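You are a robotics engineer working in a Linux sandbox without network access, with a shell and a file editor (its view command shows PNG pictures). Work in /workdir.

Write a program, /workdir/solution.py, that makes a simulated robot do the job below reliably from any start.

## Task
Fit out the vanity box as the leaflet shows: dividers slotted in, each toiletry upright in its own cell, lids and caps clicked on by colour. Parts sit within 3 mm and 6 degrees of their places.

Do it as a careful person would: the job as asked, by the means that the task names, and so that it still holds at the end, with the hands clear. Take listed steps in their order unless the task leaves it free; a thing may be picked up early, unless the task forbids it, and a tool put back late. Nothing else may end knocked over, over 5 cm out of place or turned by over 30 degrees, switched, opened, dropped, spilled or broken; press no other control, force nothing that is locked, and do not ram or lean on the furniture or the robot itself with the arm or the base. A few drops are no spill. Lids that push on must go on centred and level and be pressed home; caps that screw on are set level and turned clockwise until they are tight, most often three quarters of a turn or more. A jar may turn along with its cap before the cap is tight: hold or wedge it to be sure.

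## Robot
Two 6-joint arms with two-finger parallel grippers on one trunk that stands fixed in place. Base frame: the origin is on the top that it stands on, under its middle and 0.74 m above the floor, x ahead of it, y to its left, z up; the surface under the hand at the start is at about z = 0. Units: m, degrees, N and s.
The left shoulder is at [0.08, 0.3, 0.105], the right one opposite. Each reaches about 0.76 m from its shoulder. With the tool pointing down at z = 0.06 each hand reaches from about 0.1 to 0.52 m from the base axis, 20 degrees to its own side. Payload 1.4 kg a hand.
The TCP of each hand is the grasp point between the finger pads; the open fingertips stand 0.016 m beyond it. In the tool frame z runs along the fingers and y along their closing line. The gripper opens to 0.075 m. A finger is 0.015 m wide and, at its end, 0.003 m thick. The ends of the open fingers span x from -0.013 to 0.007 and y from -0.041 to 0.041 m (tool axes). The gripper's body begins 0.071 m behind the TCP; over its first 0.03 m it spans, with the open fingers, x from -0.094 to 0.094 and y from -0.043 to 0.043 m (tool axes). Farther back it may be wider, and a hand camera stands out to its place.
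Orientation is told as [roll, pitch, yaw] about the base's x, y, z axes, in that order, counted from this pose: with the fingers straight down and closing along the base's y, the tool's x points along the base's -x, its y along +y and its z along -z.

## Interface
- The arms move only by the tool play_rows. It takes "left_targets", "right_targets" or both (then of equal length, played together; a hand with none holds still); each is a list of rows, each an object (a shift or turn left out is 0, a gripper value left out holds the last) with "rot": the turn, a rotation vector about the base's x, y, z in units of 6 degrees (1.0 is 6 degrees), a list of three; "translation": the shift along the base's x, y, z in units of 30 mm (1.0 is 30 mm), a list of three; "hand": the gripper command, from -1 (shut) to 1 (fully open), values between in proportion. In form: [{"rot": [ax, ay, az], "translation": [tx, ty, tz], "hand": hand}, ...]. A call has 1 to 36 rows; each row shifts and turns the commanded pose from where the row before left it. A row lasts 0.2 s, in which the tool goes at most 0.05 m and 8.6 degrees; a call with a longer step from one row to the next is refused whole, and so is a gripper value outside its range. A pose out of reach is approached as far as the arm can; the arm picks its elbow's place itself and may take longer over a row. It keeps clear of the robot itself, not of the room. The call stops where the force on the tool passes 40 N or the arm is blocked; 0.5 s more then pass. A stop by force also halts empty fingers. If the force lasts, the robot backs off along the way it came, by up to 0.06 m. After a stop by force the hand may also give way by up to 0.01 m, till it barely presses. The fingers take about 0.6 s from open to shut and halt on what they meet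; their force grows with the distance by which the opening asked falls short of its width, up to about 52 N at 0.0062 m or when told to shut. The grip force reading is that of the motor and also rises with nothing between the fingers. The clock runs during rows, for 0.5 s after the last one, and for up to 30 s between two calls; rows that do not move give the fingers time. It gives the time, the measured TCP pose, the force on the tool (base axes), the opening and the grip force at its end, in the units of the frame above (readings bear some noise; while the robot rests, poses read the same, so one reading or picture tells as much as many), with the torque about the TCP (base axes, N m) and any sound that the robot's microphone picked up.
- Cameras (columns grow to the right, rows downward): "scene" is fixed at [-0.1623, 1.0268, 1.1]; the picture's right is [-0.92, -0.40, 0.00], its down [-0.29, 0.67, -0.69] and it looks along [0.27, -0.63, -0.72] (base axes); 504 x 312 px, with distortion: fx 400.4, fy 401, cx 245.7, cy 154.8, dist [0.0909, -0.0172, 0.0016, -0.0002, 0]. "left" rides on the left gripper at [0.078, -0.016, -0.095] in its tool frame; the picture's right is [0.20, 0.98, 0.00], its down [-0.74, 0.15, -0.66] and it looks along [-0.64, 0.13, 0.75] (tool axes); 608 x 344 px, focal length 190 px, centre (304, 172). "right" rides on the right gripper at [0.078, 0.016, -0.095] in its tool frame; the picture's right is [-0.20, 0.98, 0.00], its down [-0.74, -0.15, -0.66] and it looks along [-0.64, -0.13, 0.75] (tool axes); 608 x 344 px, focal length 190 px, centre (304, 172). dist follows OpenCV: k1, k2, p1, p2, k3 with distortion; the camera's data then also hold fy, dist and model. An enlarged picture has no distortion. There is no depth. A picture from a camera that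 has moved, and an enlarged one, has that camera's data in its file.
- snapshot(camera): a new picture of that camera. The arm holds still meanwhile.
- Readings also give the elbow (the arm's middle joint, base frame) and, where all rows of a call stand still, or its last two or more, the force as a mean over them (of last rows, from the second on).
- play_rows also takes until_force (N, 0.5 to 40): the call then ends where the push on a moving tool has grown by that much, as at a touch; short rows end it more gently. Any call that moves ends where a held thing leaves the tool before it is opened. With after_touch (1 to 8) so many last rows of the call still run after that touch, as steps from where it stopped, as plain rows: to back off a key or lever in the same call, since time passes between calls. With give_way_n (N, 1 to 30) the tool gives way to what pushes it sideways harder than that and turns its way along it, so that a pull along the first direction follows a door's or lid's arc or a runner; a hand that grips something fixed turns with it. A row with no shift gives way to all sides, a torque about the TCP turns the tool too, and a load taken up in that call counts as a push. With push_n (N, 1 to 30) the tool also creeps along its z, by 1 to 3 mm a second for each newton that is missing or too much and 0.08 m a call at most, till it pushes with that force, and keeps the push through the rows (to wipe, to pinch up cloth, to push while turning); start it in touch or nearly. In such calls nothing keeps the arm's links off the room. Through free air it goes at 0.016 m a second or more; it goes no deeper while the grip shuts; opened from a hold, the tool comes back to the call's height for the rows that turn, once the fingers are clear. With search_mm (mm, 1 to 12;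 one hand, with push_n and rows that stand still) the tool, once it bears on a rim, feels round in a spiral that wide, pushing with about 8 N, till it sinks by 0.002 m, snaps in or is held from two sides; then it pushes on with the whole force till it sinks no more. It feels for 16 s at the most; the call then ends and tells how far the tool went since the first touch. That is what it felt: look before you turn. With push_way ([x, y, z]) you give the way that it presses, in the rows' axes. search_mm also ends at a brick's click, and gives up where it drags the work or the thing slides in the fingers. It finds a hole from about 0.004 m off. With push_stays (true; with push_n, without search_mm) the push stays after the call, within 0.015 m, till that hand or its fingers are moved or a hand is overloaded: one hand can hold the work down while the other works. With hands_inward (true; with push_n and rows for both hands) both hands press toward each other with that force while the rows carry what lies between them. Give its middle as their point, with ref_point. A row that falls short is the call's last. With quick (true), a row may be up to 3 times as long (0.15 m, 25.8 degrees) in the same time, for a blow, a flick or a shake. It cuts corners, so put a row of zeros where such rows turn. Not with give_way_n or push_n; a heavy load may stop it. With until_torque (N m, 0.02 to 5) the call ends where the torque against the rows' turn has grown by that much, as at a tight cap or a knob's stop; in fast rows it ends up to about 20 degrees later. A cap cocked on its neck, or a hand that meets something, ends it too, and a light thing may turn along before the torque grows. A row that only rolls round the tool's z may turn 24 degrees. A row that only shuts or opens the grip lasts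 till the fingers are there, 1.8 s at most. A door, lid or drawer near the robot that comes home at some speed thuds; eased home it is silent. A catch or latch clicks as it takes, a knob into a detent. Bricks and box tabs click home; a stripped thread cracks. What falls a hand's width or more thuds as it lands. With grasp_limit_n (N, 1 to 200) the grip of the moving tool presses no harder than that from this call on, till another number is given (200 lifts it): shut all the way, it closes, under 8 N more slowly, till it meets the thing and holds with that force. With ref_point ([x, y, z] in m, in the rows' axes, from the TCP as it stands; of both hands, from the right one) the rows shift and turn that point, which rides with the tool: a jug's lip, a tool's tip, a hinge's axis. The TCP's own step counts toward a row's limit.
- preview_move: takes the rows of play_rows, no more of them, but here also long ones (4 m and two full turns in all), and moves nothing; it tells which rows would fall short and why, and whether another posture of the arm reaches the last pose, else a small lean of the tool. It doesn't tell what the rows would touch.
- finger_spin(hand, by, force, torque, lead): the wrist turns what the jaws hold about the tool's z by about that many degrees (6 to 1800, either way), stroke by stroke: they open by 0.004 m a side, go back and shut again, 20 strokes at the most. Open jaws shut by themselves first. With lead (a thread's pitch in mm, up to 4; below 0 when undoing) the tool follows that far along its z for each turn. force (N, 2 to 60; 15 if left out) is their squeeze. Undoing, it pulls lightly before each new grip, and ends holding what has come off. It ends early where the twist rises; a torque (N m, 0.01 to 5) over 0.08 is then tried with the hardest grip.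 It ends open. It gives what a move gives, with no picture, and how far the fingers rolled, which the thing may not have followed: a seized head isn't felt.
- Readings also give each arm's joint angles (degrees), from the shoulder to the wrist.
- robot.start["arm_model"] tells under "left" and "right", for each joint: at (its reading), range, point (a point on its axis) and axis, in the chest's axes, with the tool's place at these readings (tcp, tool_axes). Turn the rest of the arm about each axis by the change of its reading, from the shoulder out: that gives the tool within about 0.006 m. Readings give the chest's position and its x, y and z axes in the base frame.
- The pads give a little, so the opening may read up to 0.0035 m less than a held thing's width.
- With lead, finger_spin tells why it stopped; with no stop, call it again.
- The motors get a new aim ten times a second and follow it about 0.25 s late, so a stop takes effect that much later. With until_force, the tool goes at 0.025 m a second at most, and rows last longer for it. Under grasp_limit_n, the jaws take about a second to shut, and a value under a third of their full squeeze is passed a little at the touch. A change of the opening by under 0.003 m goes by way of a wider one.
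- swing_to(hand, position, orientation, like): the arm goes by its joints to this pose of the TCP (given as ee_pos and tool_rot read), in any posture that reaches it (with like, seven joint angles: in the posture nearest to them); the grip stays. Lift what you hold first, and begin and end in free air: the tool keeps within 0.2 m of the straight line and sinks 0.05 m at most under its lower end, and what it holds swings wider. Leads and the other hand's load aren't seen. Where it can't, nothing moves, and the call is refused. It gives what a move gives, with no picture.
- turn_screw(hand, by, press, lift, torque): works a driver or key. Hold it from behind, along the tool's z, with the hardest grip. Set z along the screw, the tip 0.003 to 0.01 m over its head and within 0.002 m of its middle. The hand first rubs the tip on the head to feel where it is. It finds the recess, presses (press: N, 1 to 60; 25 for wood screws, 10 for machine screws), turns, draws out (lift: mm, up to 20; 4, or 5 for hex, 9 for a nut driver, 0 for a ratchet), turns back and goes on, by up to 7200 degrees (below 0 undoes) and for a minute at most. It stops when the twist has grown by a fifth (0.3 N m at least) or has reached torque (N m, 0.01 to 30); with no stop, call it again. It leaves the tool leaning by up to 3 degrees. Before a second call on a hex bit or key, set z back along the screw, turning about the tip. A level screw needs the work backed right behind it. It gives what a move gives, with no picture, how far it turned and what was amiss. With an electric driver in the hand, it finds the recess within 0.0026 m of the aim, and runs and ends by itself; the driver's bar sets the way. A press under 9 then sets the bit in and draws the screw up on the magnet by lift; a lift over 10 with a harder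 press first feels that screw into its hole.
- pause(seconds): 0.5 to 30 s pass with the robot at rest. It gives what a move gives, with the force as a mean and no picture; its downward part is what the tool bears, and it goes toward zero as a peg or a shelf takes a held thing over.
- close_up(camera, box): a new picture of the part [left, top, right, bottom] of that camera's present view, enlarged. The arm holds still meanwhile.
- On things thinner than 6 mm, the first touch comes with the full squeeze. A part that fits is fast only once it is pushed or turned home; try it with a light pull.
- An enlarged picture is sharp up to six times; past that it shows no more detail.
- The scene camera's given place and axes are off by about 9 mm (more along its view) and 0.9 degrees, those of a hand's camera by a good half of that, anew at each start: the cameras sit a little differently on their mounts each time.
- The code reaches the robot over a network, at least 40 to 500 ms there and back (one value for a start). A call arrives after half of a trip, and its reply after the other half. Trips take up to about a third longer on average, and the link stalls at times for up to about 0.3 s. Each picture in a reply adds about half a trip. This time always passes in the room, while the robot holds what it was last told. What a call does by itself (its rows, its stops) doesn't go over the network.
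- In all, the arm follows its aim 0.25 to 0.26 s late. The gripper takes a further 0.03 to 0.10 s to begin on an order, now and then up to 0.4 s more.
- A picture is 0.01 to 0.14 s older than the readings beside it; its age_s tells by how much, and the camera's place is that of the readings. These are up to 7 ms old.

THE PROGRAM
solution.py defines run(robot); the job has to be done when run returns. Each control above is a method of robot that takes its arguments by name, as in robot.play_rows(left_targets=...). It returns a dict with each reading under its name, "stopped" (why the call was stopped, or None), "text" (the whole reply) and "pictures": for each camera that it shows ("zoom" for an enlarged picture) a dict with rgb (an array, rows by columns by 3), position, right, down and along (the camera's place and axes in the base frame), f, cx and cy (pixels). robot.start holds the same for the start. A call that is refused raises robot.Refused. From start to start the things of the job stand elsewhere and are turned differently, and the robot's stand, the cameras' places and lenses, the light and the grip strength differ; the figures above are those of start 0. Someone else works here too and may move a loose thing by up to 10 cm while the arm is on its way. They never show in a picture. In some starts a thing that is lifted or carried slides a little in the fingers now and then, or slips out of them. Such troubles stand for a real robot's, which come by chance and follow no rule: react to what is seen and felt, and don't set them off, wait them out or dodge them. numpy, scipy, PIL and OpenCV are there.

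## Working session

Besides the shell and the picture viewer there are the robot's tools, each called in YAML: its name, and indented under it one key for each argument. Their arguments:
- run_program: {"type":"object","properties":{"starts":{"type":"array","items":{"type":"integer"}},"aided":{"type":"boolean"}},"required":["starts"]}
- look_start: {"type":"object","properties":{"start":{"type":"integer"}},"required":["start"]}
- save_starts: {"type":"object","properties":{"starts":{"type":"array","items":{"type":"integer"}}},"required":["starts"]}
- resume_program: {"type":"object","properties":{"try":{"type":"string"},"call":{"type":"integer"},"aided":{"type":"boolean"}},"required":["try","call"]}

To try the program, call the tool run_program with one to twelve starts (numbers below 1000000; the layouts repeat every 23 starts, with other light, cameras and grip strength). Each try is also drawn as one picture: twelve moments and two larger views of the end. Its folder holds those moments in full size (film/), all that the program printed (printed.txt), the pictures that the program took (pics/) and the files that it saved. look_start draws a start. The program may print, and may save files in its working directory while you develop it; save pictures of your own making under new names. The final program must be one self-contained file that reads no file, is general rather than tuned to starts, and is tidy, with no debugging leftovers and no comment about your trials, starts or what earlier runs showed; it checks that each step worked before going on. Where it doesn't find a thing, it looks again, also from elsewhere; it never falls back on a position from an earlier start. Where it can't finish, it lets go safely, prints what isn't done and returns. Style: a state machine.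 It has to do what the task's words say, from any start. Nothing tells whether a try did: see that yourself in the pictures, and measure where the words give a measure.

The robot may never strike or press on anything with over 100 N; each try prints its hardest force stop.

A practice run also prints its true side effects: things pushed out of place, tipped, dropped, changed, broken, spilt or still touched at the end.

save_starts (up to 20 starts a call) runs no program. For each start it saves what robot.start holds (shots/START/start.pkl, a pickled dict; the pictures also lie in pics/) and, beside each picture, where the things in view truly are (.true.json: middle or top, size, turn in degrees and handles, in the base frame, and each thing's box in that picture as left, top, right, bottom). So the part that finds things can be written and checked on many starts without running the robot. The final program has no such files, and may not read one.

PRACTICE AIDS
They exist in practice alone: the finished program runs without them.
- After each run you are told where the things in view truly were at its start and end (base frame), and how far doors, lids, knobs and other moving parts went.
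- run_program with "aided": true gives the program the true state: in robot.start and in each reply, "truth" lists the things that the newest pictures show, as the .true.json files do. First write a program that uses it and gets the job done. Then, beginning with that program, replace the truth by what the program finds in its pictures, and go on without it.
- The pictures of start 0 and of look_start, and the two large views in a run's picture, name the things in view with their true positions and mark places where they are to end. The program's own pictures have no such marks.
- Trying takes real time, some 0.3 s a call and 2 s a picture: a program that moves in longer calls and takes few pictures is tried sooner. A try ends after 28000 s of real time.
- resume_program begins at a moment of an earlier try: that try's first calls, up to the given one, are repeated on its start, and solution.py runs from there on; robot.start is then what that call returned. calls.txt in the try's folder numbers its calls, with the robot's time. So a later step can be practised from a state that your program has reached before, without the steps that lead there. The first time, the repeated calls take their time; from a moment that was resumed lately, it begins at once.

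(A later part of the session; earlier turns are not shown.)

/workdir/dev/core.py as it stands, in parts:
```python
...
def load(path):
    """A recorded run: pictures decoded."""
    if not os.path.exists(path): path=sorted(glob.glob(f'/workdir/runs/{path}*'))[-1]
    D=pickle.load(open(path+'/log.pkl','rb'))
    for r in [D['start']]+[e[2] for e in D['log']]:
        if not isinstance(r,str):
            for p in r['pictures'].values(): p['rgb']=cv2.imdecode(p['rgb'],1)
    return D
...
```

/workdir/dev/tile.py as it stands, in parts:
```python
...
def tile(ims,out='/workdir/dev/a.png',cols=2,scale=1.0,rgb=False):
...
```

```bash
cd /workdir; cat src/h_search.py src/i_paths.py src/j_calibration.py
```

```text
# ---------------------------------------------------------------- finding things by their colours

class Evidence:
    """What a view says about where a thing may be, beside the things that are known already."""

    def __init__(self, view, known):
        self.view, self.maps = view, {}
        w, h = view.size // 4
        grid = np.stack(np.meshgrid(np.arange(w), np.arange(h)), -1).reshape(-1, 2) * 4 + 1.5
        _, depth, _, paints = cast(view.hiders + known, view.eye, view.rays(grid))
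        self.depth, self.usual = np.minimum(depth, 9).reshape(h, w), np.zeros(view.rgb.shape[:2], np.float32)
        for paint in np.unique(paints):
            name = PAINT_NAMES[paint]
            where = cv2.dilate(np.uint8(paints == paint).reshape(h, w), np.ones((3, 3)))
            where = cv2.resize(where, tuple(view.size), interpolation=cv2.INTER_NEAREST)
            self.usual = np.maximum(self.usual, where * (view.map(name) if PAINTS[name] else np.float32(0.75)))

    def news(self, paint):
        """How well each pixel suits a paint and not the known things."""
        if paint not in self.maps:
            self.maps[paint] = self.view.map(paint) * (1 - self.usual)
        return self.maps[paint]

    def pixels(self, uv):
        uv = np.clip(uv + 0.5, 0, self.view.size // 4 * 4 - 1).astype(int)
        return uv[..., 1], uv[..., 0]

    def weigh(self, thing, poses):
        """For each pose: the area that speaks for it less the area that speaks against it, and the area in sight.

        A thing should show its own paints, and they should end at its outline.
        """
        view, (points, normals, paints, area) = self.view, thing.shape.skin
        local = (inv(view.T) @ poses).astype(np.float32)
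        X = apply(local, points.astype(np.float32))
        distance = np.sqrt(np.einsum("...i,...i", X, X))
        facing = -np.einsum("...i,...i", X, normals.astype(np.float32) @ local[:, :3, :3].transpose(0, 2, 1))
        uv = project(X, view.f, view.centre.astype(np.float32))
        v, u = self.pixels(uv)
        shown = area * np.maximum(facing, 0) / distance * (view.inside(uv) & (self.depth[v // 4, u // 4] > distance - 6 * MM))
        worth = np.zeros(shown.shape, np.float32)
        for paint in np.unique(paints):
            name, at = PAINT_NAMES[paint], (v[:, paints == paint], u[:, paints == paint])
            worth[:, paints == paint] = self.news(name)[at] + view.map(name)[at] - 1 if PAINTS[name] else 0.5 - self.usual[at]
        ways = np.c_[np.cos(np.arange(10) * 36 * DEG), np.sin(np.arange(10) * 36 * DEG)].astype(np.float32)
        ring = np.take_along_axis(uv, (uv @ ways.T).argmax(1)[..., None], 1)
        ring = ring + ways * (2 + 4 * MM * view.f / distance.mean(1))[:, None, None]
        around = self.news(thing.paint)[self.pixels(np.concatenate([ring, (ring + np.roll(ring, 1, 1)) / 2], 1))]
        seen = shown.sum(1)
        return (shown * worth).sum(1) - 0.8 * around.mean(1) * seen, seen

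    def votes(self, points, paints):
        """How well each point shows one of the paints, and whether it is in sight at all."""
        X = self.view.local(points)
        uv = project(X, self.view.f, self.view.centre)
        v, u = self.pixels(uv)
        seen = self.view.inside(uv) & (self.depth[v // 4, u // 4] > norm(X) - 6 * MM)
        return np.max([self.news(paint)[v, u] for paint in paints], 0) * seen, seen


def weigh(evidence, thing, poses):
    """The merit of each pose in several views: about 1 at best, and small if little is in sight."""
    weight, seen = np.sum([each.weigh(thing, poses) for each in evidence], 0)
    return weight / (0.3 * seen + 0.7 * len(evidence) * len(thing.shape.skin[0]) * thing.shape.skin[3] / 4)


def tally(evidence, paints, xs, ys, heights):
    """For a grid of points: the votes of all the views for some paints, and how many views see each point."""
    grid = np.stack(np.meshgrid(xs, ys, heights, indexing="ij"), -1)
    return np.sum([each.votes(grid, paints) for each in evidence], 0)


def likely_places(evidence, thing, low, high, count):
    """The places within an area at which the views agree best in showing the thing's paints."""
    pitch = max(8 * MM, thing.reach / 8)
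    heights = np.linspace(12 * MM, max(12 * MM, thing.shape.bounds[1][2]), 1 + int(thing.shape.bounds[1][2] / (2 * pitch)))
    xs, ys = (np.arange(a, b, pitch) for a, b in zip(low, high))
    votes, seen = tally(evidence, thing.cues, xs, ys, heights)
    score = cv2.GaussianBlur(np.maximum(votes - 0.2 * seen, 0).max(2), (0, 0), 0.25 * thing.reach / pitch)
    places = []
    while len(places) < count and score.max() > 0.08:
        i, j = np.unravel_index(score.argmax(), score.shape)
        places.append(np.array([xs[i], ys[j]]))
        score[np.hypot(xs[:, None] - xs[i], ys - ys[j]) < 0.02 + thing.reach] = 0
    return places


def grounded(thing, centres, R, ground):
    """Poses with the middle over the centres and the lowest corner at the height of the ground."""
    T = pose(np.c_[centres[:, :2], ground], R)
    T[:, :2, 3] -= (R @ thing.middle)[:, :2]
    T[:, 2, 3] -= (thing.shape.corners @ R[:, 2].T).min(0)
    return T


def search(evidence, thing, place, rest, rng, ground=(0.0, 0.0), turn=np.pi):
    """The merit and the best pose of a thing that rests in some way near a place; poses are drawn and bred."""
    tilt, play, roll = np.array(rest) * DEG
    spread = 6 * MM + 0.3 * thing.reach
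    drawn = rng.normal([*place, 0, np.mean(ground), tilt], [spread, spread, turn, np.ptp(ground), play], (300, 5))
    for shrink in (0.4, 0.25, 0.12, 0.06, 0):
        drawn[:, 3] = np.clip(drawn[:, 3], *ground)
        poses = grounded(thing, drawn, spin(2, drawn[:, 2]) @ spin(0, drawn[:, 4]) @ spin(2, roll), drawn[:, 3])
        merit = weigh(evidence, thing, poses)
        order = np.argsort(-merit)
        elite = drawn[order[:10]]
        step = shrink * np.array([spread, spread, min(turn, 0.9), 2 * np.ptp(ground), play])
        drawn = np.vstack([elite, np.repeat(elite, 9, 0) + rng.normal(0, step, (90, 5))])
    return merit[order[0]], poses[order[0]]
# ---------------------------------------------------------------- clearance, paths and places to look from

FAR = 0.05


def segment_distance(points, a, b):
    along = np.clip(np.sum((points - a) * (b - a), -1) / np.sum((b - a) ** 2, -1), 0, 1)
    return norm(points - a - along[..., None] * (b - a))


def gaps(centres, radii, obstacles):
    """For sets of balls (sets, balls, 3): how far each set stays from the obstacles, up to FAR."""
    least = np.full(len(centres), FAR)
    flat, sizes = centres.reshape(-1, 3), np.tile(radii, len(centres))
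    if not len(flat):
        return least
    low, high = flat.min(0) - radii.max() - FAR, flat.max(0) + radii.max() + FAR
    for thing in obstacles:
        corners = thing.corners
        bottom, top = corners.min(0), corners.max(0)
        if (bottom < high).all() and (top > low).all():
            near = np.flatnonzero(flat[:, 2] - sizes < top[2] + FAR / 2)
            near = near[(np.abs(flat[near] - (bottom + top) / 2) - sizes[near, None] < (top - bottom + FAR) / 2).all(1)]
            if len(near):
                np.minimum.at(least, near // len(radii), thing.distance(flat[near]) - sizes[near])
    return least


def clearance(arm, postures, obstacles, width, thinning=1):
    """How far the arm stays from the obstacles, the table and itself in each posture, up to FAR.

    The links and the bulk of the hand count as larger than they are, the fingers do not.
    """
    centres, radii = hand_balls(arm.side, round(width / MM))
    keep = (radii > 0) | (np.arange(len(radii)) // 2 % thinning == 0)
    hand = apply(arm.hand_at(postures), centres[keep])
    links = apply(arm.base, link_balls(arm.side, postures))
    balls, sizes = np.concatenate([hand, links[:, 3:]], 1), np.r_[radii[keep], LINK_RADII[3:] + 4 * MM]
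    own = (segment_distance(hand[:, ::4], links[:, :1], links[:, 6:7]) - radii[keep][::4]).min(1) - 0.04
    camera = segment_distance(hand[:, -1], links[:, 7], links[:, 12]) - 0.045
    return np.min([gaps(balls, sizes, obstacles), (balls[..., 2] - sizes).min(1), own, camera], 0)


def load_clearance(thing, poses, obstacles):
    """How far a thing stays from the obstacles and the table at each pose."""
    points = apply(poses, np.vstack([thing.shape.skin[0][:110], thing.shape.corners[::1 + len(thing.shape.corners) // 50]]))
    return np.minimum(gaps(points, np.zeros(points.shape[1]), obstacles), points[..., 2].min(1))


def room_for(arm, postures, obstacles, width):
    """The clearance of the arm and of what it holds."""
    least = clearance(arm, postures, obstacles, width, 3)
    if arm.held:
        least = np.minimum(least, load_clearance(arm.held, arm.hand_at(postures) @ arm.grip, obstacles))
    return least


def rise(arm, q, height):
    """Postures that take the hand straight up from q, leaning it outward only as far as the arm needs that."""
    T, postures = arm.hand_at(q), [q]
    wrist = apply(T, -TCP_FROM_WRIST) - shoulder_axis(arm.side)
    axis, lean = unit(np.cross(wrist, EZ)), 0.0
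    for up in np.arange(0.01, height + 1e-6, 0.01):
        leans = lean + np.arange(0, 9, 1.0) * DEG
        options = arm.posture_for(pose(T[:3, 3] + up * EZ, np.array([rot(axis * a) for a in leans]) @ T[:3, :3]))
        good = np.flatnonzero(arm.room(options) > min(2 * DEG, arm.room(q)))
        if not len(good):
            break
        lean = leans[good[0]]
        postures.append(options[good[0]])
    return np.array(postures)


def between(a, b):
    count = int(np.abs(b - a).max() / (3 * DEG)) + 1
    return a + (b - a) * np.arange(1, count + 1)[:, None] / count


def plan_path(arm, goal, obstacles, width, rng):
    """Postures and speeds that take the arm to the goal: up, across in the clear, and down."""
    def free(postures):
        return room_for(arm, postures, obstacles, width)

    def ways_up(q):
        postures = rise(arm, q, 0.18)
        room = free(postures)
        hemmed = np.flatnonzero(room < min(room[0] - 2 * MM, 6 * MM))
        top = hemmed[0] if len(hemmed) else len(postures)
        clear = np.flatnonzero(room[:top] >= min(WANTED_GAP, room[:top].max()))
        return [postures[:k + 1] for k in sorted({min(clear[0] + more, clear[-1]) for more in (0, 4, 9, 18)})]

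    def tucked(q):
        return np.r_[q[0], TUCKED[1:4], q[4:]]

    ups, downs = ways_up(arm.posture), ways_up(goal)
    tries = sorted(([up, [], down] for up in ups for down in downs), key=lambda way: len(way[0]) + len(way[2]))
    for up, down in ((ups[0], downs[0]), (ups[-1], downs[-1])):
        a, b = up[-1], down[-1]
        tries += [[up, vias, down] for vias in ([tucked((a + b) / 2)], [tucked(a), tucked(b)], [tucked(a)], [tucked(b)])]
    for k in range(80):
        up, down = ups[rng.integers(len(ups))], downs[rng.integers(len(downs))]
        ends = [up[-1], down[-1]] if k % 2 else [(up[-1] + down[-1]) / 2]
        vias = [q + (tucked(q) - q) * rng.uniform() + rng.normal(0, [0.2, 0.2, 0.3, 0.4, 0.3, 0.5]) for q in ends]
        if arm.room(np.array(vias)).min() > 3 * DEG:
            tries.append([up, vias, down])
    best = None
    for up, vias, down in tries:
        keys = [up[-1], *vias, down[-1]]
        across = np.vstack([up[-1:]] + [between(a, b) for a, b in zip(keys, keys[1:])])
        room = free(across)
        gone = np.r_[0, np.cumsum(norm(np.diff(arm.hand_at(across)[:, :3, 3], axis=0)))]
        wanted = np.minimum(WANTED_GAP, np.minimum(room[0] + 0.15 * gone, room[-1] + 0.15 * (gone[-1] - gone)) - MM)
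        lack = (wanted - room).max() + (arm.room(across).min() < min(0, arm.room(across[0])))
        if best is None or lack < best[0]:
            best = lack, up, across, down
        if lack <= 0:
            break
    lack, up, across, down = best
    if lack > 0.6 * WANTED_GAP:
        raise Trouble("no clear way")
    speeds = np.r_[[0.45] * (len(up) - 1), [1.0 if lack <= 0 else 0.5] * (len(across) - 1), [0.45] * (len(down) - 1)]
    return np.vstack([up[1:], across[1:], down[-2::-1] if len(down) > 1 else down[:0]]), speeds


WANTED_GAP = 22 * MM
TUCKED = np.array([0, -45, 120, 55, 90, 0]) * DEG


def viewpoint(arm, points, obstacles, rng, distance=0.25, elevation=55, unlike=(), hiders=None):
    """A posture from which the hand's camera sees the points; unlike lists postures to differ from."""
    count, target = 8000, points.mean(0)
    rising = np.clip(rng.normal(elevation, 14, count), 12, 88) * DEG
    bearing = rng.uniform(-np.pi, np.pi, count)
    away = distance * np.exp(rng.normal(0, 0.25, count))
    sight = spin(2, bearing) @ spin(1, np.pi / 2 + rising) @ spin(2, rng.uniform(-np.pi, np.pi, count))
    R = sight @ spin(0, -rng.uniform(12, 32, count) * DEG) @ spin(1, rng.normal(0, 14, count) * DEG)
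    cameras = pose(target - away[:, None] * sight[..., 2], R)
    postures = arm.posture_for(cameras @ inv(arm.mount))
    good = arm.room(postures) > 5 * DEG
    postures, cameras = postures[good], cameras[good]
    X = np.einsum("nkj,nji->nki", points - cameras[:, None, :3, 3], cameras[:, :3, :3])
    framed = (np.abs(project(X, arm.focal, 0)) < arm.size / 2 - 8).all(-1)
    cost = (3 * (1 - framed.mean(1)) + np.abs(np.log(away[good] / distance)) + np.abs(rising[good] / DEG - elevation) / 40
            + 0.12 * norm(postures - arm.posture))
    if len(unlike):
        cost -= np.minimum(cdist(postures, np.array(unlike)).min(1), 1.5)
    order = []
    for batch in np.array_split(np.argsort(cost), 1 + len(cost) // 80):
        if len(order) < 25:
            order += list(batch[room_for(arm, postures[batch], obstacles, arm.width) > WANTED_GAP])
    order = np.array(order[:30], int)
    if not len(order):
        if distance > 0.9:
            raise Trouble("no place to look from")
        return viewpoint(arm, points, obstacles, rng, 1.25 * distance, max(25, elevation - 8), unlike, hiders)
    for k in order:
        eye, hand = cameras[k, :3, 3], cameras[k] @ inv(arm.mount)
        depth = cast((obstacles if hiders is None else hiders) + hand_things(arm.side, hand, arm.width), eye, unit(points - eye))[1]
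        cost[k] += 3 * np.mean(framed[k] & (depth < norm(points - eye) - 8 * MM))
    return postures[order[cost[order].argmin()]]


def lookout(arm, cells, need, obstacles, hiders, rng):
    """The posture that shows the most of the cells that need to be seen, and how well it shows each."""
    def quality(cameras):
        X = np.einsum("nkj,nji->nki", cells - cameras[:, None, :3, 3], cameras[:, :3, :3])
        uv, distance = project(X, arm.focal, arm.centre), norm(X)
        framed = ((uv > 10) & (uv < arm.size - 10)).all(-1)
        u, v = (np.clip(uv, 0, arm.size - 1) // 8).astype(int).transpose(2, 0, 1)
        return framed * open_sight[v, u] * np.minimum(1, 0.4 / distance) ** 2 * np.minimum(1, 1.3 * cameras[:, 2:3, 3] / distance)

    uv = np.stack(np.meshgrid(*(np.arange(4, n + 8, 8) for n in arm.size)), -1)
    rays = unit(np.dstack([(uv - arm.centre) / arm.focal, np.ones(uv.shape[:2])])) @ arm.mount[:3, :3].T
    hidden = cast(hand_things(arm.side, np.eye(4), arm.width), arm.mount[:3, 3], rays.reshape(-1, 3))[0] >= 0
    open_sight = 1 - cv2.dilate(np.uint8(hidden).reshape(uv.shape[:2]), np.ones((3, 3)))
    postures = rng.uniform([-100, -60, 30, 130, 45, -110], [100, 40, 150, 235, 135, 110], (3000, 6)) * DEG
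    postures[:, 3] -= postures[:, 1] + postures[:, 2]
    postures = postures[arm.room(postures) > 5 * DEG]
    postures = postures[room_for(arm, postures, obstacles, arm.width) > WANTED_GAP][:700]
    cameras = arm.hand_at(postures) @ arm.mount
    shown, effort = quality(cameras), 1 + 0.06 * norm(postures - arm.posture)
    best = np.argsort(-shown @ need / effort)[:40]
    for k in best:
        to = cells - cameras[k, :3, 3]
        shown[k] *= cast(hiders + [arm.limbs(postures[k])], cameras[k, :3, 3], unit(to))[1] > norm(to)
    k = best[(shown[best] @ need / effort[best]).argmax()]
    return postures[k], shown[k]
# ---------------------------------------------------------------- calibration

def table_colour(views):
    """The colour that the table has in a camera: the commonest near-grey where the table should be."""
    pixels = []
    for view in views:
        grid = np.stack(np.meshgrid(*(np.arange(2, n, 4) for n in view.size)), -1).reshape(-1, 2)
        x, y, _ = view.on_level(grid, 0).T
        pixels.append(view.rgb[grid[:, 1], grid[:, 0]][(x > -0.05) & (x < 0.5) & (np.abs(y) < 0.4)])
    pixels = np.vstack(pixels)
    pixels = pixels[pixels.mean(1) > 0.6 * np.percentile(pixels.mean(1), 85)]
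    chroma, grey = pixels / pixels.mean(1, keepdims=True), np.array([1.0, 1.06, 0.92])
    for within in (0.15, 0.08, 0.05, 0.03, 0.03):
        near = norm(chroma - grey) <= max(within, np.percentile(norm(chroma - grey), 3))
        grey = np.median(chroma[near], 0)
    return np.median(pixels[near], 0)


def root_of(information):
    return np.linalg.cholesky(information).T


class Calibration:
    """Finds the arms' errors and the box's place from how the cameras saw the box and the fingers."""

    def __init__(self, arms, box):
        self.arms, self.box = arms, box
        self.sightings, self.mounts = {arm: [] for arm in arms}, {arm: [] for arm in arms}

    def add_fingers(self, arm, view):
        own = View(view.rgb, view.f, view.centre, arm.given_mount, view.white)
        hand = hand_things(arm.side, np.eye(4), arm.width)
        fit = Fit(own, hand, {own: firmness(5, 0.5)}, hand[:2], ((1, 7), (1, 5), (0, 5), (0, 2.5)))
        self.mounts[arm].append((min(fit.share.values()), twist_to(arm.given_mount, own.T), fit.gained + fit.prior))

    def add_box(self, arm, camera, box, doubt):
        """Notes the camera's pose as fitted to the box at the given pose, and the covariance of that fit."""
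        turn = np.kron(np.eye(2), box[:3, :3])
        doubt = turn.T @ doubt @ turn + np.linalg.inv(firmness(0.8, 0.12))
        self.sightings[arm].append((arm.motors, inv(box) @ camera, root_of(np.linalg.inv(doubt))))

    def misfits(self, x):
        box, misfits = flat_pose(*x[:3]), []
        for arm, errors in zip(self.arms, x[3:].reshape(-1, len(USUAL_ERRORS))):
            misfits.append(0.5 * (errors - USUAL_ERRORS) / ERROR_SPREAD)
            if self.mounts[arm]:
                _, twists, informations = zip(*sorted(self.mounts[arm], key=lambda mount: -mount[0])[:5])
                misfits.append(root_of(np.mean(informations, 0)) @ (errors[MOUNT] - np.median(twists, 0)))
            if self.sightings[arm]:
                motors, cameras, roots = map(np.array, zip(*self.sightings[arm]))
                off = twist_to(inv(box) @ arm.camera_for(motors, errors), cameras)
                misfits.append(0.5 * np.einsum("nij,nj->ni", roots, off).ravel())
        return np.concatenate(misfits)

    def solve(self):
        start = np.r_[self.box.T[:2, 3], heading(self.box.T[:, 0]), np.ravel([arm.errors for arm in self.arms])]
        scale = np.r_[0.01, 0.01, 0.02, np.tile(ERROR_SPREAD, len(self.arms))]
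        x = least_squares(self.misfits, start, x_scale=scale, loss="soft_l1", max_nfev=25, ftol=1e-4).x
        self.box.T = flat_pose(*x[:3])
        for arm, errors in zip(self.arms, x[3:].reshape(-1, len(USUAL_ERRORS))):
            arm.errors = errors
```

```bash
cd /workdir; cat src/k_room.py dev/x8.py dev/data.py dev/c23.py dev/c24.py dev/core.py dev/recorder.py dev/mock.py
```

```text
# ---------------------------------------------------------------- what is known to be where

def table_top(low, high):
    return Thing("table", Blocks([cuboid(*np.c_[low, high] / MM, (-20, -2), "table")]), np.eye(4))


class Room:
    """The things on the table as last seen, and the walls behind it and to its right."""

    def __init__(self, rng):
        self.rng = rng
        self.box = Thing("vanity box", box_shape(), paint="felt")
        self.leaflet = Thing("leaflet", leaflet_shape(), paint="paper")
        self.boards = [Thing("board", board_shape(rails), paint="board") for rails in (True, False)]
        self.parts = leaflet_parts()
        self.stands = [post(0, 0, 52, 45), post(0, 0, 42, 900)]
        for s in SIDES.values():
            self.stands += [post(0.06, 0.3 * s, 42, 100), slab("stand", (22, 98), (300 * s - 102, 300 * s + 102), (0, 12))]
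        self.back, self.right = 0.66, -0.40
        self.top = table_top((-0.2, -1.1), (1.0, 1.1))

    def things(self, *without):
        """All that is found on the table."""
        found = [thing for thing in [self.box, self.leaflet] + self.boards + self.parts if thing.T is not None]
        return self.stands + [thing for thing in found if thing not in without]

    @property
    def table(self):
        """Two opposite corners of the table."""
        return np.array([-0.04, self.right]), np.array([self.back, self.right + 1.2])

    def evidence(self, shots, *without):
        return [Evidence(shot, self.things(*without) + [self.top]) for shot in shots]

    def best_of(self, evidence, thing, place, count):
        """The views that show most of a place."""
        points = np.r_[place[:2], 0.4 * thing.shape.bounds[1][2] + 0.01] + 0.5 * thing.reach * np.r_[np.eye(3)[:2], -np.eye(3)[:2], [[0, 0, 0]]]
        merit = np.array([each.votes(points, thing.cues)[1].mean() * each.view.f / norm(points[-1] - each.view.eye) for each in evidence])
        return [evidence[k] for k in np.argsort(-merit)[:count] if merit[k] > 0]

    def refine(self, thing, shots, firm, stages=((0, 5), (0, 3), (0, 2))):
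        """Fits a thing's edges in several views."""
        free = {thing: firm, **{shot: firmness(1, 0.25) for shot in shots[1:]}}
        cameras = [shot.T for shot in shots]
        fit = Fit(shots, self.things(thing) + [thing], free, (), stages)
        for shot, T in zip(shots, cameras):
            shot.T = T
        return fit

    def has_room(self, thing, *without):
        """Whether a thing's middle is over the table and not within another thing."""
        low, high = self.table
        others = [other.distance(thing.centre[None])[0] for other in self.things(*self.boards, *without)]
        return (low < thing.centre[:2]).all() and (thing.centre[:2] < high).all() and min(others) > 0.3 * np.ptp(thing.shape.bounds, axis=0).min()

    def candidates(self, evidence, thing, places, ground=(0.0, 0.0), turn=np.pi):
        """Poses near the places, each with its merit, best first."""
        found = []
        for place in places:
            best = self.best_of(evidence, thing, place, 8)
            for rest in thing.rests if best else ():
                merit, T = search(best, thing, place, rest, self.rng, ground, turn)
                if self.has_room(thing.at(T), thing):
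                    found.append((merit - 0.03 * (rest != UPRIGHT), T, best))
        return sorted(found, key=lambda each: -each[0])

    def find_walls(self, shots):
        """The walls begin where a dark skirting runs along the table."""
        xs, ys = np.arange(0, 0.9, 0.005), self.box.T[1, 3] - np.arange(-0.55, 0.85, 0.005)
        votes, seen = tally(self.evidence(shots), ["skirting"], xs, ys, [0.0])[..., 0]
        beside = np.abs(np.abs(ys - self.box.T[1, 3]) - 0.42) < 0.1
        back = np.flatnonzero((votes[:, beside].sum(1) > 0.35 * seen[:, beside].sum(1) + 5) & (xs > 0.55))
        right = np.flatnonzero((votes[20:120].sum(0) > 0.4 * seen[20:120].sum(0) + 5) & (ys < -0.37))
        self.back = xs[back[0]] if len(back) else self.back
        self.right = ys[right[0]] if len(right) else self.right
        self.top = table_top(*self.table)

    def fit_fixture(self, thing, evidence, poses, least):
        """Gives a thing that stands flat the one of the poses at which its edges fit best, if they fit well enough."""
        found = [(least, None)]
        for thing.T in poses:
            shots = [each.view for each in self.best_of(evidence, thing, thing.centre, 6)]
            fit = self.refine(thing, shots, firmness((25, 25, 0.1), (0.01, 0.01, 5)), ((2, 6), (2, 4), (1, 4), (0, 4), (0, 2.5)))
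            found.append((fit.share[thing], thing.T))
        thing.note, thing.T = max(found, key=lambda each: each[0])

    def find_leaflet(self, shots):
        """Its foot is a line with paper right behind it and none before it."""
        evidence = self.evidence(shots, self.leaflet)
        xs, ys = np.arange(0.36, self.back, 0.005), self.box.T[1, 3] + np.arange(-0.5, 0.5, 0.005)
        votes, seen = tally(evidence, ["paper"], xs, ys, [7 * MM])[..., 0]
        pattern = np.full((11, 95), -1.0)
        pattern[5:, 5:-5] = 1
        score = cv2.filter2D(votes / (seen + 1), -1, pattern, borderType=cv2.BORDER_CONSTANT)
        i, j = np.unravel_index(score.argmax(), score.shape)
        self.fit_fixture(self.leaflet, evidence, [flat_pose(xs[i], ys[j] + aside) for aside in (0, -0.03, 0.03)], 0.6)

    def find_boards(self, shots):
        evidence = self.evidence(shots)
        places = sorted(likely_places(evidence, self.boards[0], *self.table, 2), key=lambda place: -place[1])
        for board, place in zip(self.boards, places):
            poses = [T for _, T, _ in self.candidates(evidence, board, [place, place], turn=0.05)]
            self.fit_fixture(board, evidence, poses, 0.4)

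    def find_dividers(self, shots):
        """The dividers begin in the slots of the rack."""
        evidence, rack = self.evidence(shots), self.boards[0]
        for part, x in zip(self.parts, RACK_SLOTS):
            part.T = rack.T @ flat_pose(x * MM, 0, np.pi / 2, BOARD_TOP * MM)
        for part in self.parts[:len(RACK_SLOTS)]:
            views = [each.view for each in self.best_of(evidence, part, part.centre, 6)]
            part.note = [self.refine(part, views, firmness((2, 2, 1), (1, 1, 0.5)), ((0, 3), (0, 2))).share[part]]

    def find_part(self, part, shots, low, high):
        """Seeks a part within an area by its paints, and lets its edges decide among the best poses."""
        evidence = self.evidence(shots, part)
        found = self.candidates(evidence, part, likely_places(evidence, part, low, high, 3), (0.0, BOARD_TOP * MM))
        tried = [(0.0, None)]
        for merit, part.T, best in found[:4]:
            if merit > max(0.0, 0.6 * found[0][0]):
                fit = self.refine(part, [each.view for each in best[:5]], firmness((6, 6, 4), 15))
                tried.append((weigh(best, part, part.T[None])[0] + 0.5 * fit.share[part], part.T, merit, fit.share[part]))
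        best = max(tried, key=lambda each: each[0])
        part.T, part.note = best[1], np.round([best[0], *best[2:]], 2)


def post(x, y, radius, height):
    return Thing("stand", Lathe([(0, 0, "any"), (radius, 0, "any"), (radius, height, "any"), (0, height, None)]), flat_pose(x, y))
def slab(name, x, y, z):
    return Thing(name, Blocks([cuboid(x, y, z, "any")]), np.eye(4))
REST = np.array([0, -42, 112, 75, 90, 0]) * DEG
def run(robot):
    rng = np.random.default_rng(0); link = Link(robot); arms = [Arm(link, s) for s in SIDES]
    box = Thing("box", box_shape(), paint="wood"); cal = Calibration(arms, box)
    stands = [post(0, 0, 45, 900)] + [post(0.06, 0.3 * s, 42, 100) for s in (-1, 1)]
    unseen = [slab("clutter", (-100, 800), (-900, 900), (0, 120)), slab("leaflet", (470, 900), (-900, 900), (0, 900)), slab("wall", (-600, 900), (-900, -400), (0, 900))]
    def others(arm): return [t for a in arms if a is not arm for t in a.body(a.posture, a.width)]
    def go(arm, q, **k):
        P, sp = plan_path(arm, q, stands + unseen + others(arm), WIDEST, rng)
        s = arm.follow(P, sp, **k)
        if s: raise Trouble(s)
    for arm in arms:
        T = forward(arm.side, rise(arm, arm.posture, 0.02)[-1])
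        link.call("swing_to", hand=arm.side, position=T[:3, 3].tolist(), orientation=Rotation.from_matrix(T[:3, :3] @ DOWN).as_euler("xyz", degrees=True).tolist())
        link.aims[arm.side] = T
        go(arm, REST)
    def shoot(arm, tag, pts=None):
        v = arm.look(pts); NOTES.append(dict(tag=tag, call=len(REC.log) - 1, side=arm.side, motors=arm.motors, width=arm.width, stance={a.side: (a.motors, a.width) for a in arms})); return v
    def sight(arm, v, k):
        ev = Evidence(v, arm.own_sight(arm.posture, arm.width) + stands + others(arm))
        seeds = [p for p in ev.patches("felt", 0.003, 0.009) if 0.1 < p[0] < 0.55] if box.T is None or k < 2 else []
        found = sorted([f for p in seeds for f in search([ev], box, p, 0.02, rng)], key=lambda f: -f[0])
        best = None; T0 = v.T; tried = []
        starts = [found[0][2] @ pose(R=rot(a * EZ * np.pi / 2)) for a in (0, 1)] if found else []
        if box.T is not None:
            starts = [box.T] + [T @ pose(R=rot(EZ * np.round(wrap(heading(box.T[:, 0]) - heading(T[:, 0])) / (np.pi / 2)) * np.pi / 2)) for T in starts[:1]]
        for T in starts:
            v.T = T0; b = box.at(T)
            for st in (((2, 6), (1, 7), (1, 4)), ((0, 5), (0, 2.5), (0, 2.5)))[k > 5:]:
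                f = Fit(v, [b] + hand_things(arm.side, v.T @ inv(arm.mount), arm.width) + others(arm), {v: firmness(20, 4) if k < 6 else firmness(6, 1.2)}, [b], st)
            tried.append(round(float(f.share[b]), 2))
            if best is None or f.share[b] > best[0]: best = (f.share[b], v.T, T, f.doubt(v), f.count[b])
            if box.T is not None and best[0] > 0.6: break
        if best and best[0] > 0.45 and best[4] > 80:
            if box.T is None: box.T = best[2]
            pred = twist_to(inv(box.T) @ T0, inv(best[2]) @ best[1])
            cal.add_box(arm, best[1], best[2], best[3]); cal.solve()
            return f'{best[0]:.2f}/{norm(pred[:3]) / MM:.0f}/{norm(pred[3:]) / DEG:.1f}'
        return '-'
    cells = None
    for arm in arms:
        s = SIDES[arm.side]; views = []; been = []; out = []
        for k in range(6):
            pts = np.array([[0.33 + a, 0.03 + b, 0] for a in (-0.12, 0.12) for b in (-0.25, 0, 0.25)]) if box.T is None else apply(box.T, np.array([[a, b, 0.046] for a in (-.1, 0, .1) for b in (-.09, 0, .09)]))
            for _ in range(4):
                q = viewpoint(arm, pts, stands + unseen + others(arm), rng, 0.38 if k == 0 else 0.27, 55, been, stands + others(arm)); been.append(q)
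                try: go(arm, q); break
                except Trouble as e: print(e)
            v = shoot(arm, "cal"); views.append(v); arm.white = table_colour(views); v = View(v.rgb, v.f, v.centre, v.T, arm.white)
            cal.add_fingers(arm, v); out.append(sight(arm, v, k))
        by = box.T[1, 3]
        unseen[2] = slab("wall", (-600, 900), (-1200, min(-400, by * 1000 - 520)), (0, 900))
        if cells is None:
            cells = np.array([(x, y, 0.02) for x in np.arange(0, 0.7, 0.035) for y in np.arange(by - 0.6, by + 0.62, 0.035) if x < 0.5 or abs(y - by) > 0.18])
            need = np.ones(len(cells))
        arm.open_to(0.004)
        for k in range(6):
            mine = np.where(s * (cells[:, 1] - by) > -0.05, 1, 0.3) if s > 0 else 1
            q, shown = lookout(arm, cells, need * mine, stands + unseen + others(arm), stands + others(arm) + [box], rng)
            try: go(arm, q)
            except Trouble as e: print(e); continue
            need *= 1 - 0.7 * shown
            out.append(sight(arm, shoot(arm, "survey"), 9))
        print(' '.join(out[:6]))
        go(arm, REST)
    NOTES.append(dict(tag="end", box=box.T, errors=[a.errors for a in arms], white=[a.white for a in arms]))
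from core import *
def survey(n):
    D=load(f'/workdir/runs/{"014" if n in (0,1,2,3,4,5,6,7,8,10,11) else "015"}_start{n}')
    link=Link(Replay(D));arms={a.side:a for a in link.arms};end=D['notes'][-1];V=[]
    for a,e,w in zip(arms.values(),end['errors'],end['white']): a.errors,a.white=e,w
    for k in D['notes'][:-1]:
        v=Shot(list(D['log'][k['call']][2]['pictures'].values())[0],arms[k['side']]);v.stance={arms[s]:x for s,x in k['stance'].items()};v.place();V.append(v)
    return V,end['box'],arms
def true_things(n,box):
    """Truth in the calibrated frame."""
    from mock import truth_pose
    T=truth(n);P=leaflet_parts();b=Thing('vanity box',box_shape());b.T=truth_pose(next(t for t in T if t['name']=='vanity box'),b)
    flip=abs(wrap(heading(box[:,0])-heading(b.T[:,0])))>np.pi/2
    M=box@pose(R=rot(EZ*np.pi*flip))@inv(b.T);b.T=M@b.T
    for t in T:
        p=next((p for p in P if p.name==t['name'] and p.T is None),None)
        if p: p.T=M@truth_pose(t,p)
    return b,P,M
def room_of(n,V=None):
    D=pickle.load(open(f'/workdir/dev/room{n}.pkl','rb'));R=Room(np.random.default_rng(0));R.back,R.right=D['back'],D['right'];R.top=table_top(*R.table)
    for x,T in zip([R.box,R.leaflet]+R.boards+R.parts,D['T']): x.T=T
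    return R
from data import *
import time
for n in map(int,sys.argv[1:]):
    V,box,arms=survey(n);R=Room(np.random.default_rng(0));R.box.T=box;t=time.time();R.find_walls(V);R.find_leaflet(V);R.find_boards(V);R.find_dividers(V)
    for p in sorted(R.parts[4:],key=lambda p:(p.kind=='cover',p.paint=='snow',-p.reach)): R.find_part(p,V,*R.table)
    b,P,M=true_things(n,box);out=[]
    for p,q in zip(R.parts,P):
        nm=p.name.split();nm=nm[0][:4]+nm[-1][0]
        if p.T is None: out.append(f'{nm} NONE');continue
        if p.kind=='divider': q=min([x for x in P if x.name==p.name and x.T is not None] or [q],key=lambda x:norm(x.centre-p.centre) if x.T is not None else 0)
        tilt=angle_between(p.T[:3,2],EZ)/DEG
        if q.T is None:
            if tilt>6 or p.note[0]<0.6: out.append(f'{nm} t{tilt:.0f} z{p.centre[2]*1e3:.0f} {p.note}')
            continue
        e=norm(p.centre-q.centre)/MM;a=abs(tilt-angle_between(q.T[:3,2],EZ)/DEG)
        if e>10 or a>8 or (p.kind!='divider' and p.note[0]<0.5): out.append(f'{nm} e{e:.0f} t{tilt:.0f}/{angle_between(q.T[:3,2],EZ)/DEG:.0f} {p.note}')
    print(n,f'{time.time()-t:.0f}s','; '.join(out),flush=True)
    pickle.dump(dict(T=[x.T for x in [R.box,R.leaflet]+R.boards+R.parts],back=R.back,right=R.right),open(f'room{n}.pkl','wb'))
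from data import *
ims=[]
for a in sys.argv[1:]:
    n,k=map(int,a.split(':'));V,box,arms=survey(n);R=room_of(n);b,P,M=true_things(n,box);p=R.parts[k]
    if P[k].T is not None and (p.T is None or norm(p.centre-P[k].centre)>0.012): p.T=P[k].T
    ev=R.best_of(R.evidence(V,p),p,p.centre,8);print(p.name,np.round([weigh([e],p,p.T[None])[0] for e in ev],2),np.round([norm(e.view.eye-p.centre) for e in ev],2))
    for kind in (0,1):
      for e in ev:
        v=e.view;c=v.project(p.centre);r=1.5*p.reach*v.f/v.local(p.centre)[2];A=np.array([[60/r,0,60-60/r*c[0]],[0,60/r,60-60/r*c[1]]])
        im=v.rgb/v.white*130 if not kind else 255*np.dstack([np.max([e.news(c) for c in p.cues],0),v.map('white')*(p.paint=='snow'),e.usual])
        im=np.uint8(np.clip(cv2.warpAffine(np.float32(im),A,(120,120),flags=cv2.INTER_CUBIC),0,255))
        if not kind:
            for u in expected_edges(v,p,[p])[1]: cv2.circle(im,tuple(np.int32(A@np.r_[u,1])),0,(255,0,255))
        ims.append(im)
      ims+=[im*0]*(8-len(ev))
tile(ims,cols=8,rgb=True,scale=1.1)
import glob,os,sys,pickle
sys.path.insert(0,'/workdir/dev')
from tile import tile
exec(compile(''.join(open(f).read() for f in sorted(glob.glob('/workdir/src/*.py'))),'/workdir/dev/all.py','exec'))
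open('/workdir/dev/all.py','w').write(''.join(open(f).read() for f in sorted(glob.glob('/workdir/src/*.py'))))
np.set_printoptions(suppress=True,linewidth=170,precision=3)
def picT(c): 
    U,_,V=np.linalg.svd(np.array([c['right'],c['down'],c['along']]).T); return pose(c['position'],U@V)
def readT(r,side): return pose(r[side+'_ee_pos'],Rotation.from_euler('xyz',r[side+'_tool_rot'],degrees=True).as_matrix()@np.diag([-1.,1,-1]))
def draw(view,things,world,scale=2,gamma=0.8):
    im=cv2.resize(np.uint8(255*(view.rgb/255)**gamma),None,fx=scale,fy=scale,interpolation=cv2.INTER_CUBIC)
    for t in things:
        P,uv,ac,pa=expected_edges(view,t,world,500)
        for u in uv: cv2.circle(im,tuple(np.int32(np.round(((u+0.5)*scale-0.5)*16))),12,(255,0,255),-1,cv2.LINE_AA,4)
    return im
def load(path):
    """A recorded run: pictures decoded."""
    if not os.path.exists(path): path=sorted(glob.glob(f'/workdir/runs/{path}*'))[-1]
    D=pickle.load(open(path+'/log.pkl','rb'))
    for r in [D['start']]+[e[2] for e in D['log']]:
        if not isinstance(r,str):
            for p in r['pictures'].values(): p['rgb']=cv2.imdecode(p['rgb'],1)
    return D
class Replay:
    """Answers the program's calls from a recorded run."""
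    class Refused(Exception): pass
    class End(BaseException): pass
    def __init__(s,D,upto=None): s.start,s.log,s.i,s.upto=D['start'],D['log'],0,upto or len(D['log'])
    def __getattr__(s,name):
        def call(**k):
            if s.i>=s.upto or s.log[s.i][0]!=name: raise s.End(f'{s.i} {name}')
            r=s.log[s.i][2];s.i+=1
            if isinstance(r,str): raise s.Refused(r)
            return r
        return call
U6=np.r_[[1e3]*3,[1/DEG]*3]
def truth(s):
    import json
    T={}
    for c in ['scene','left','right']:
        for t in json.load(open(f'/workdir/shots/{s%23}/pics/000_{c}.true.json'))['things']: T[(t['name'],tuple(t['centre']))]=t
    return list(T.values())
def views_of(D,tags=('cal','survey','wall')):
    link=Link(Replay(D));arms={s:Arm(link,s) for s in SIDES};end=D['notes'][-1];V=[]
    for a,e,w in zip(arms.values(),end['errors'],end['white']): a.errors,a.white=e,w
    for n in D['notes']:
        if n['tag'] in tags:
            a=arms[n['side']];p=list(D['log'][n['call']][2]['pictures'].values())[0]
            v=View(p['rgb'],p['f'],(p['cx']-.5,p['cy']-.5),a.camera_for(n['motors'],a.errors),a.white)
            v.hiders=hand_things(a.side,v.T@inv(a.mount),n.get('width',0.075));v.tag=n['tag'];V.append(v)
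    return V,end['box']
def rectify(V,origin,ex,ey,nx,ny):
    P=origin+np.arange(nx)[None,:,None]*ex+np.arange(ny)[:,None,None]*ey;S=[]
    for v in V:
        e=Evidence(v,v.hiders);uv=v.project(P);r,c=e.pixels(uv);ok=v.inside(uv)&(cv2.erode(e.depth,np.ones((3,3)))[r//4,c//4]>8)
        S.append(np.where(ok[...,None],sample(v.rgb,uv)/v.white*140,np.nan))
    import warnings;warnings.simplefilter('ignore')
    return np.uint8(np.clip(np.nan_to_num(np.nanmedian(S,0)),0,255))


# ---- development only
import pickle, time, traceback
class Recorder:
    def __init__(s, robot):
        s.robot, s.start, s.Refused, s.log = robot, robot.start, robot.Refused, []
    def __getattr__(s, name):
        def call(**k):
            t = time.time()
            try:
                r = getattr(s.robot, name)(**k)
            except s.Refused as e:
                s.log.append((name, k, str(e), 0)); print('REFUSED', name, e); raise
            s.log.append((name, k, r, time.time() - t))
            if r['stopped']: print(f'   [{len(s.log)}] stopped:', r['stopped'][:150])
            return r
        return call
    def dump(s, **more):
        def small(r):
            if isinstance(r, str): return r
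            return {**r, 'pictures': {n: {**p, 'rgb': cv2.imencode('.png', np.ascontiguousarray(p['rgb']))[1]} for n, p in (r.get('pictures') or {}).items()}}
        pickle.dump(dict(start=small(s.start), log=[(n, k, small(r), t) for n, k, r, t in s.log], **more), open('log.pkl', 'wb'))
_run = run
def run(robot):
    global REC, NOTES
    REC = Recorder(robot); NOTES = []; t = time.time(); c = time.process_time()
    try:
        _run(REC)
    except Exception:
        print(traceback.format_exc()[-1200:])
    finally:
        print(f'calls {len(REC.log)} pics {sum(n in ("snapshot", "close_up") for n, *_ in REC.log)} real {time.time() - t:.0f} cpu {time.process_time() - c:.0f}')
        REC.dump(notes=NOTES)
"""A kinematic stand-in for the robot with a flat-shaded renderer (development only)."""
from core import *
COL=dict(any=(.3,.3,.3),table=(1,1,1),board=(1.15,.75,.45),wood=(.45,.25,.2),felt=(.4,.65,.52),brass=(.9,.72,.25),ply=(1.3,1.12,.9),white=(1.35,1.35,1.35),steel=(.9,.9,.9),black=(.25,.25,.25),pink=(1.3,.7,.9),green=(.15,.65,.25),yellow=(1.3,1.05,.1),orange=(1.3,.6,.15),purple=(.55,.32,.8),blue=(.2,.5,.9),red=(1,.15,.15),balm=(1.45,1.2,.7),clay=(1.3,1.2,1),label=(1.25,1.15,1.1))
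def truth_pose(t,thing):
    R=rot(t['yaw']*DEG*EZ)@rot(t['tilt']*DEG*EX);return pose(np.array(t['centre'])-R@thing.middle,R)
class Mock:
    class Refused(Exception): pass
    def __init__(s,n):
        s.start=pickle.load(open(f'/workdir/shots/{n}/start.pkl','rb'));s.start.setdefault('stopped',None);s.t=0;s.pics=0;s.calls=0
        s.aim={k:readT(s.start,k) for k in SIDES};s.w={k:0.075 for k in SIDES};s.M={k:inv(s.aim[k])@picT(s.start['pictures'][k]) for k in SIDES}
        s.q={k:inverse(k,s.aim[k]) for k in SIDES};s.err={k:np.random.default_rng(n+len(k)).normal(size=6)*1.5*DEG for k in SIDES}
        s.things=[];T=truth(n);P=leaflet_parts();s.held={}
        for t in T:
            p=Thing('vanity box',box_shape()) if t['name']=='vanity box' else next((p for p in P if p.name==t['name'] and p.T is None),None)
            if p: p.T=truth_pose(t,p);s.things.append(p)
        s.things.append(Thing('table',Blocks([cuboid((-100,720),(s.things[0].T[1,3]*1e3-600,s.things[0].T[1,3]*1e3+600),(-20,0),'table')]),np.eye(4)))
    def hand(s,k): return forward(k,s.q[k]+s.err[k]+USUAL_ERRORS[GIVE]*weight_torques(k,s.q[k]))
    def reply(s,**more):
        r=dict(stopped=None,text='',pictures={},t=s.t);s.calls+=1
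        for k in SIDES:
            T=forward(k,s.q[k]);r.update({k+'_ee_pos':T[:3,3].round(4),k+'_tool_rot':Rotation.from_matrix(T[:3,:3]@DOWN).as_euler('xyz',degrees=True).round(1),k+'_width':s.w[k],k+'_ft_force':[0,0,0]})
        return {**r,**more}
    def swing_to(s,hand,position,orientation):
        s.aim[hand]=readT({hand+'_ee_pos':position,hand+'_tool_rot':orientation},hand);s.q[hand]=inverse(hand,s.aim[hand]);s.t+=2;return s.reply()
    def play_rows(s,**k):
        for side in SIDES:
            for i,row in enumerate(k.get(side+'_targets',[])):
                if norm(row['translation'])*.03>.05 or norm(row['rot'])*6>8.6: raise s.Refused(f'row {i} too long')
                s.aim[side]=nudged(s.aim[side],np.r_[np.array(row['translation'])*.03,np.array(row['rot'])*6*DEG]);c=inverse(side,s.aim[side]);assert joint_room(c)>-0.15,c/DEG
                s.q[side]=np.clip(s.q[side],c-FRICTION,c+FRICTION);s.t+=.2
                if 'hand' in row: s.w[side]=(row['hand']+1)/2*.075
        s.t+=.8;return s.reply()
    def snapshot(s,camera,box=None):
        f,c=190.,np.array([304,172.]);s.pics+=1
        if box: z=608/(box[2]-box[0]);f,c=f*z,(c-box[:2])*z
        H=s.hand(camera);T=H@s.M[camera];uv=np.stack(np.meshgrid(np.arange(608),np.arange(344)),-1).reshape(-1,2)
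        rays=unit(np.c_[(uv+.5-c)/f,np.ones(len(uv))])@T[:3,:3].T
        w,d,n,p=cast(s.things+hand_things(camera,H,s.w[camera]),T[:3,3],rays)
        im=np.array([COL.get(x,(1,1,1)) for x in PAINT_NAMES])[p]*(0.72+0.28*n[:,2:]+0.12*n[:,:1])*[150,158,138]
        im=cv2.GaussianBlur(np.uint8(np.clip(im,0,255)).reshape(344,608,3),(0,0),.6)
        return s.reply(pictures={'zoom' if box else camera:dict(rgb=im,f=f,cx=c[0],cy=c[1])})
    def close_up(s,camera,box): return s.snapshot(camera,box)
```

View /workdir/dev/mos5.png

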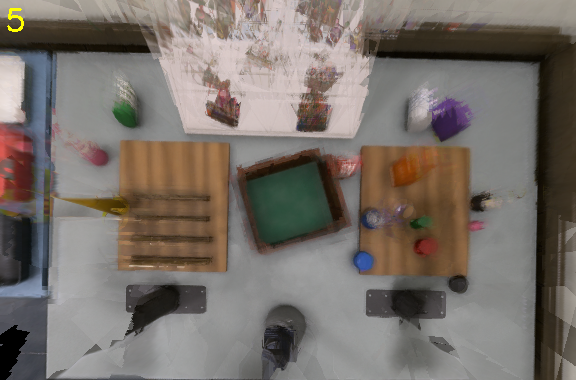

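```bash
cd /workdir; cat dev/tile.py; ls runs; ls dev/*.png dev/*.pkl | head -60; python3 -c "
import json
for t in json.load(open('shots/5/pics/000_scene.true.json'))['things'][:4]: print(t)"
```

```text
import cv2,numpy as np,sys
def tile(ims,out='/workdir/dev/a.png',cols=2,scale=1.0,rgb=False):
    ims=[cv2.imread(x) if isinstance(x,str) else (x[:,:,::-1] if rgb else x) for x in ims]
    h,w=ims[0].shape[:2];h,w=int(h*scale),int(w*scale)
    a=[]
    for x in ims:
        k=min(w/x.shape[1],h/x.shape[0]);y=cv2.resize(np.ascontiguousarray(x),None,fx=k,fy=k,interpolation=cv2.INTER_CUBIC if k>1 else cv2.INTER_AREA)[:h,:w]
        z=np.zeros((h,w,3),np.uint8);z[:y.shape[0],:y.shape[1]]=y;a.append(z)
    cols=min(cols,len(a))
    while len(a)%cols:a.append(a[0]*0)
    cv2.imwrite(out,np.vstack([np.hstack(a[i:i+cols]) for i in range(0,len(a),cols)]))
if __name__=='__main__':
    tile(sys.argv[3:],cols=int(sys.argv[1]),scale=float(sys.argv[2]))
002_start1
004_start4
005_start9
006_start1
006_start3
006_start32
006_start9
007_start5
008_start12
008_start9
009_start12
009_start9
010_start3
010_start9
011_start0
011_start14
012_start0
012_start14
013_start1
014_start0
014_start1
014_start10
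014_start11
014_start2
014_start3
014_start4
014_start5
014_start6
014_start7
014_start8
014_start9
015_start12
015_start13
015_start14
015_start15
015_start16
015_start17
015_start18
015_start19
015_start20
015_start21
015_start22
015_start9
dev/a.png
dev/b.png
dev/boxfits.pkl
dev/itemfits.pkl
dev/log.pkl
dev/mos0.png
dev/mos1.png
dev/mos10.png
dev/mos11.png
dev/mos12.png
dev/mos13.png
dev/mos14.png
dev/mos15.png
dev/mos16.png
dev/mos17.png
dev/mos18.png
dev/mos19.png
dev/mos2.png
dev/mos20.png
dev/mos21.png
dev/mos22.png
dev/mos3.png
dev/mos4.png
dev/mos5.png
dev/mos6.png
dev/mos7.png
dev/mos8.png
dev/mos9.png
dev/room0.pkl
dev/room1.pkl
dev/room10.pkl
dev/room11.pkl
dev/room12.pkl
dev/room13.pkl
dev/room14.pkl
dev/room15.pkl
dev/room16.pkl
dev/room17.pkl
dev/room18.pkl
dev/room19.pkl
dev/room2.pkl
dev/room20.pkl
dev/room21.pkl
dev/room22.pkl
dev/room3.pkl
dev/room4.pkl
dev/room5.pkl
dev/room6.pkl
dev/room7.pkl
dev/room8.pkl
dev/room9.pkl
dev/sc0.png
dev/sc1.png
dev/sc2.png
dev/sc3.png
dev/sc4.png
{'name': 'vanity box', 'centre': [0.302, -0.001, 0.023], 'size': [0.208, 0.19, 0.046], 'yaw': 107.0, 'tilt': 0, 'foot_top_z': [0.0, 0.046], 'box': [236, 172, 311, 204]}
{'name': 'long divider', 'centre': [0.163, 0.285, 0.025], 'size': [0.191, 0.005, 0.034], 'yaw': -90.0, 'tilt': 0, 'foot_top_z': [0.008, 0.042], 'box': [230, 215, 269, 242]}
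{'name': 'short divider', 'centre': [0.263, 0.285, 0.025], 'size': [0.173, 0.005, 0.034], 'yaw': -90.0, 'tilt': 0, 'foot_top_z': [0.008, 0.042], 'box': [202, 201, 247, 230]}
{'name': 'long divider', 'centre': [0.213, 0.285, 0.025], 'size': [0.191, 0.005, 0.034], 'yaw': -90.0, 'tilt': 0, 'foot_top_z': [0.008, 0.042], 'box': [214, 205, 263, 238]}
```

```bash
cd /workdir/dev; rm -f a.png; python3 -c "
from core import *
ims=[]
for r in ('009_start9','009_start12'):
    D=load(r)
    ims+=[e[2]['pictures']['zoom']['rgb'] for e in D['log'] if e[0]=='close_up']
print(len(ims))
tile([im[:,130:478] for im in ims[::2]][:24],cols=6,scale=0.55,rgb=True)"
```

```text
Traceback (most recent call last):
  File "<string>", line 5, in <module>
    D=load(r)
  File "/workdir/dev/core.py", line 20, in load
    for r in [D['start']]+[e[2] for e in D['log']]:
              ~^^^^^^^^^
TypeError: list indices must be integers or slices, not str
```

View /workdir/dev/a.png

```text
The path /workdir/dev/a.png does not exist. Please provide a valid path.
```

```bash
cd /workdir/dev; rm -f a.png; ls ../runs/009_start9 ../runs/009_start9/pics | head -20; python3 -c "
from core import *
f=sorted(glob.glob('../runs/009_start*/pics/*zoom*.png'));print(len(f))
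tile([cv2.imread(x)[:,130:478] for x in f[::2]][:24],cols=6,scale=0.55)"
```

```text
../runs/009_start9:
calls.txt
film
film.png
log.pkl
pics
printed.txt
solution.py

../runs/009_start9/pics:
000_left.json
000_left.png
000_right.json
000_right.png
000_scene.json
000_scene.png
011_left.json
011_left.png
012_zoom.json
012_zoom.png
34
```

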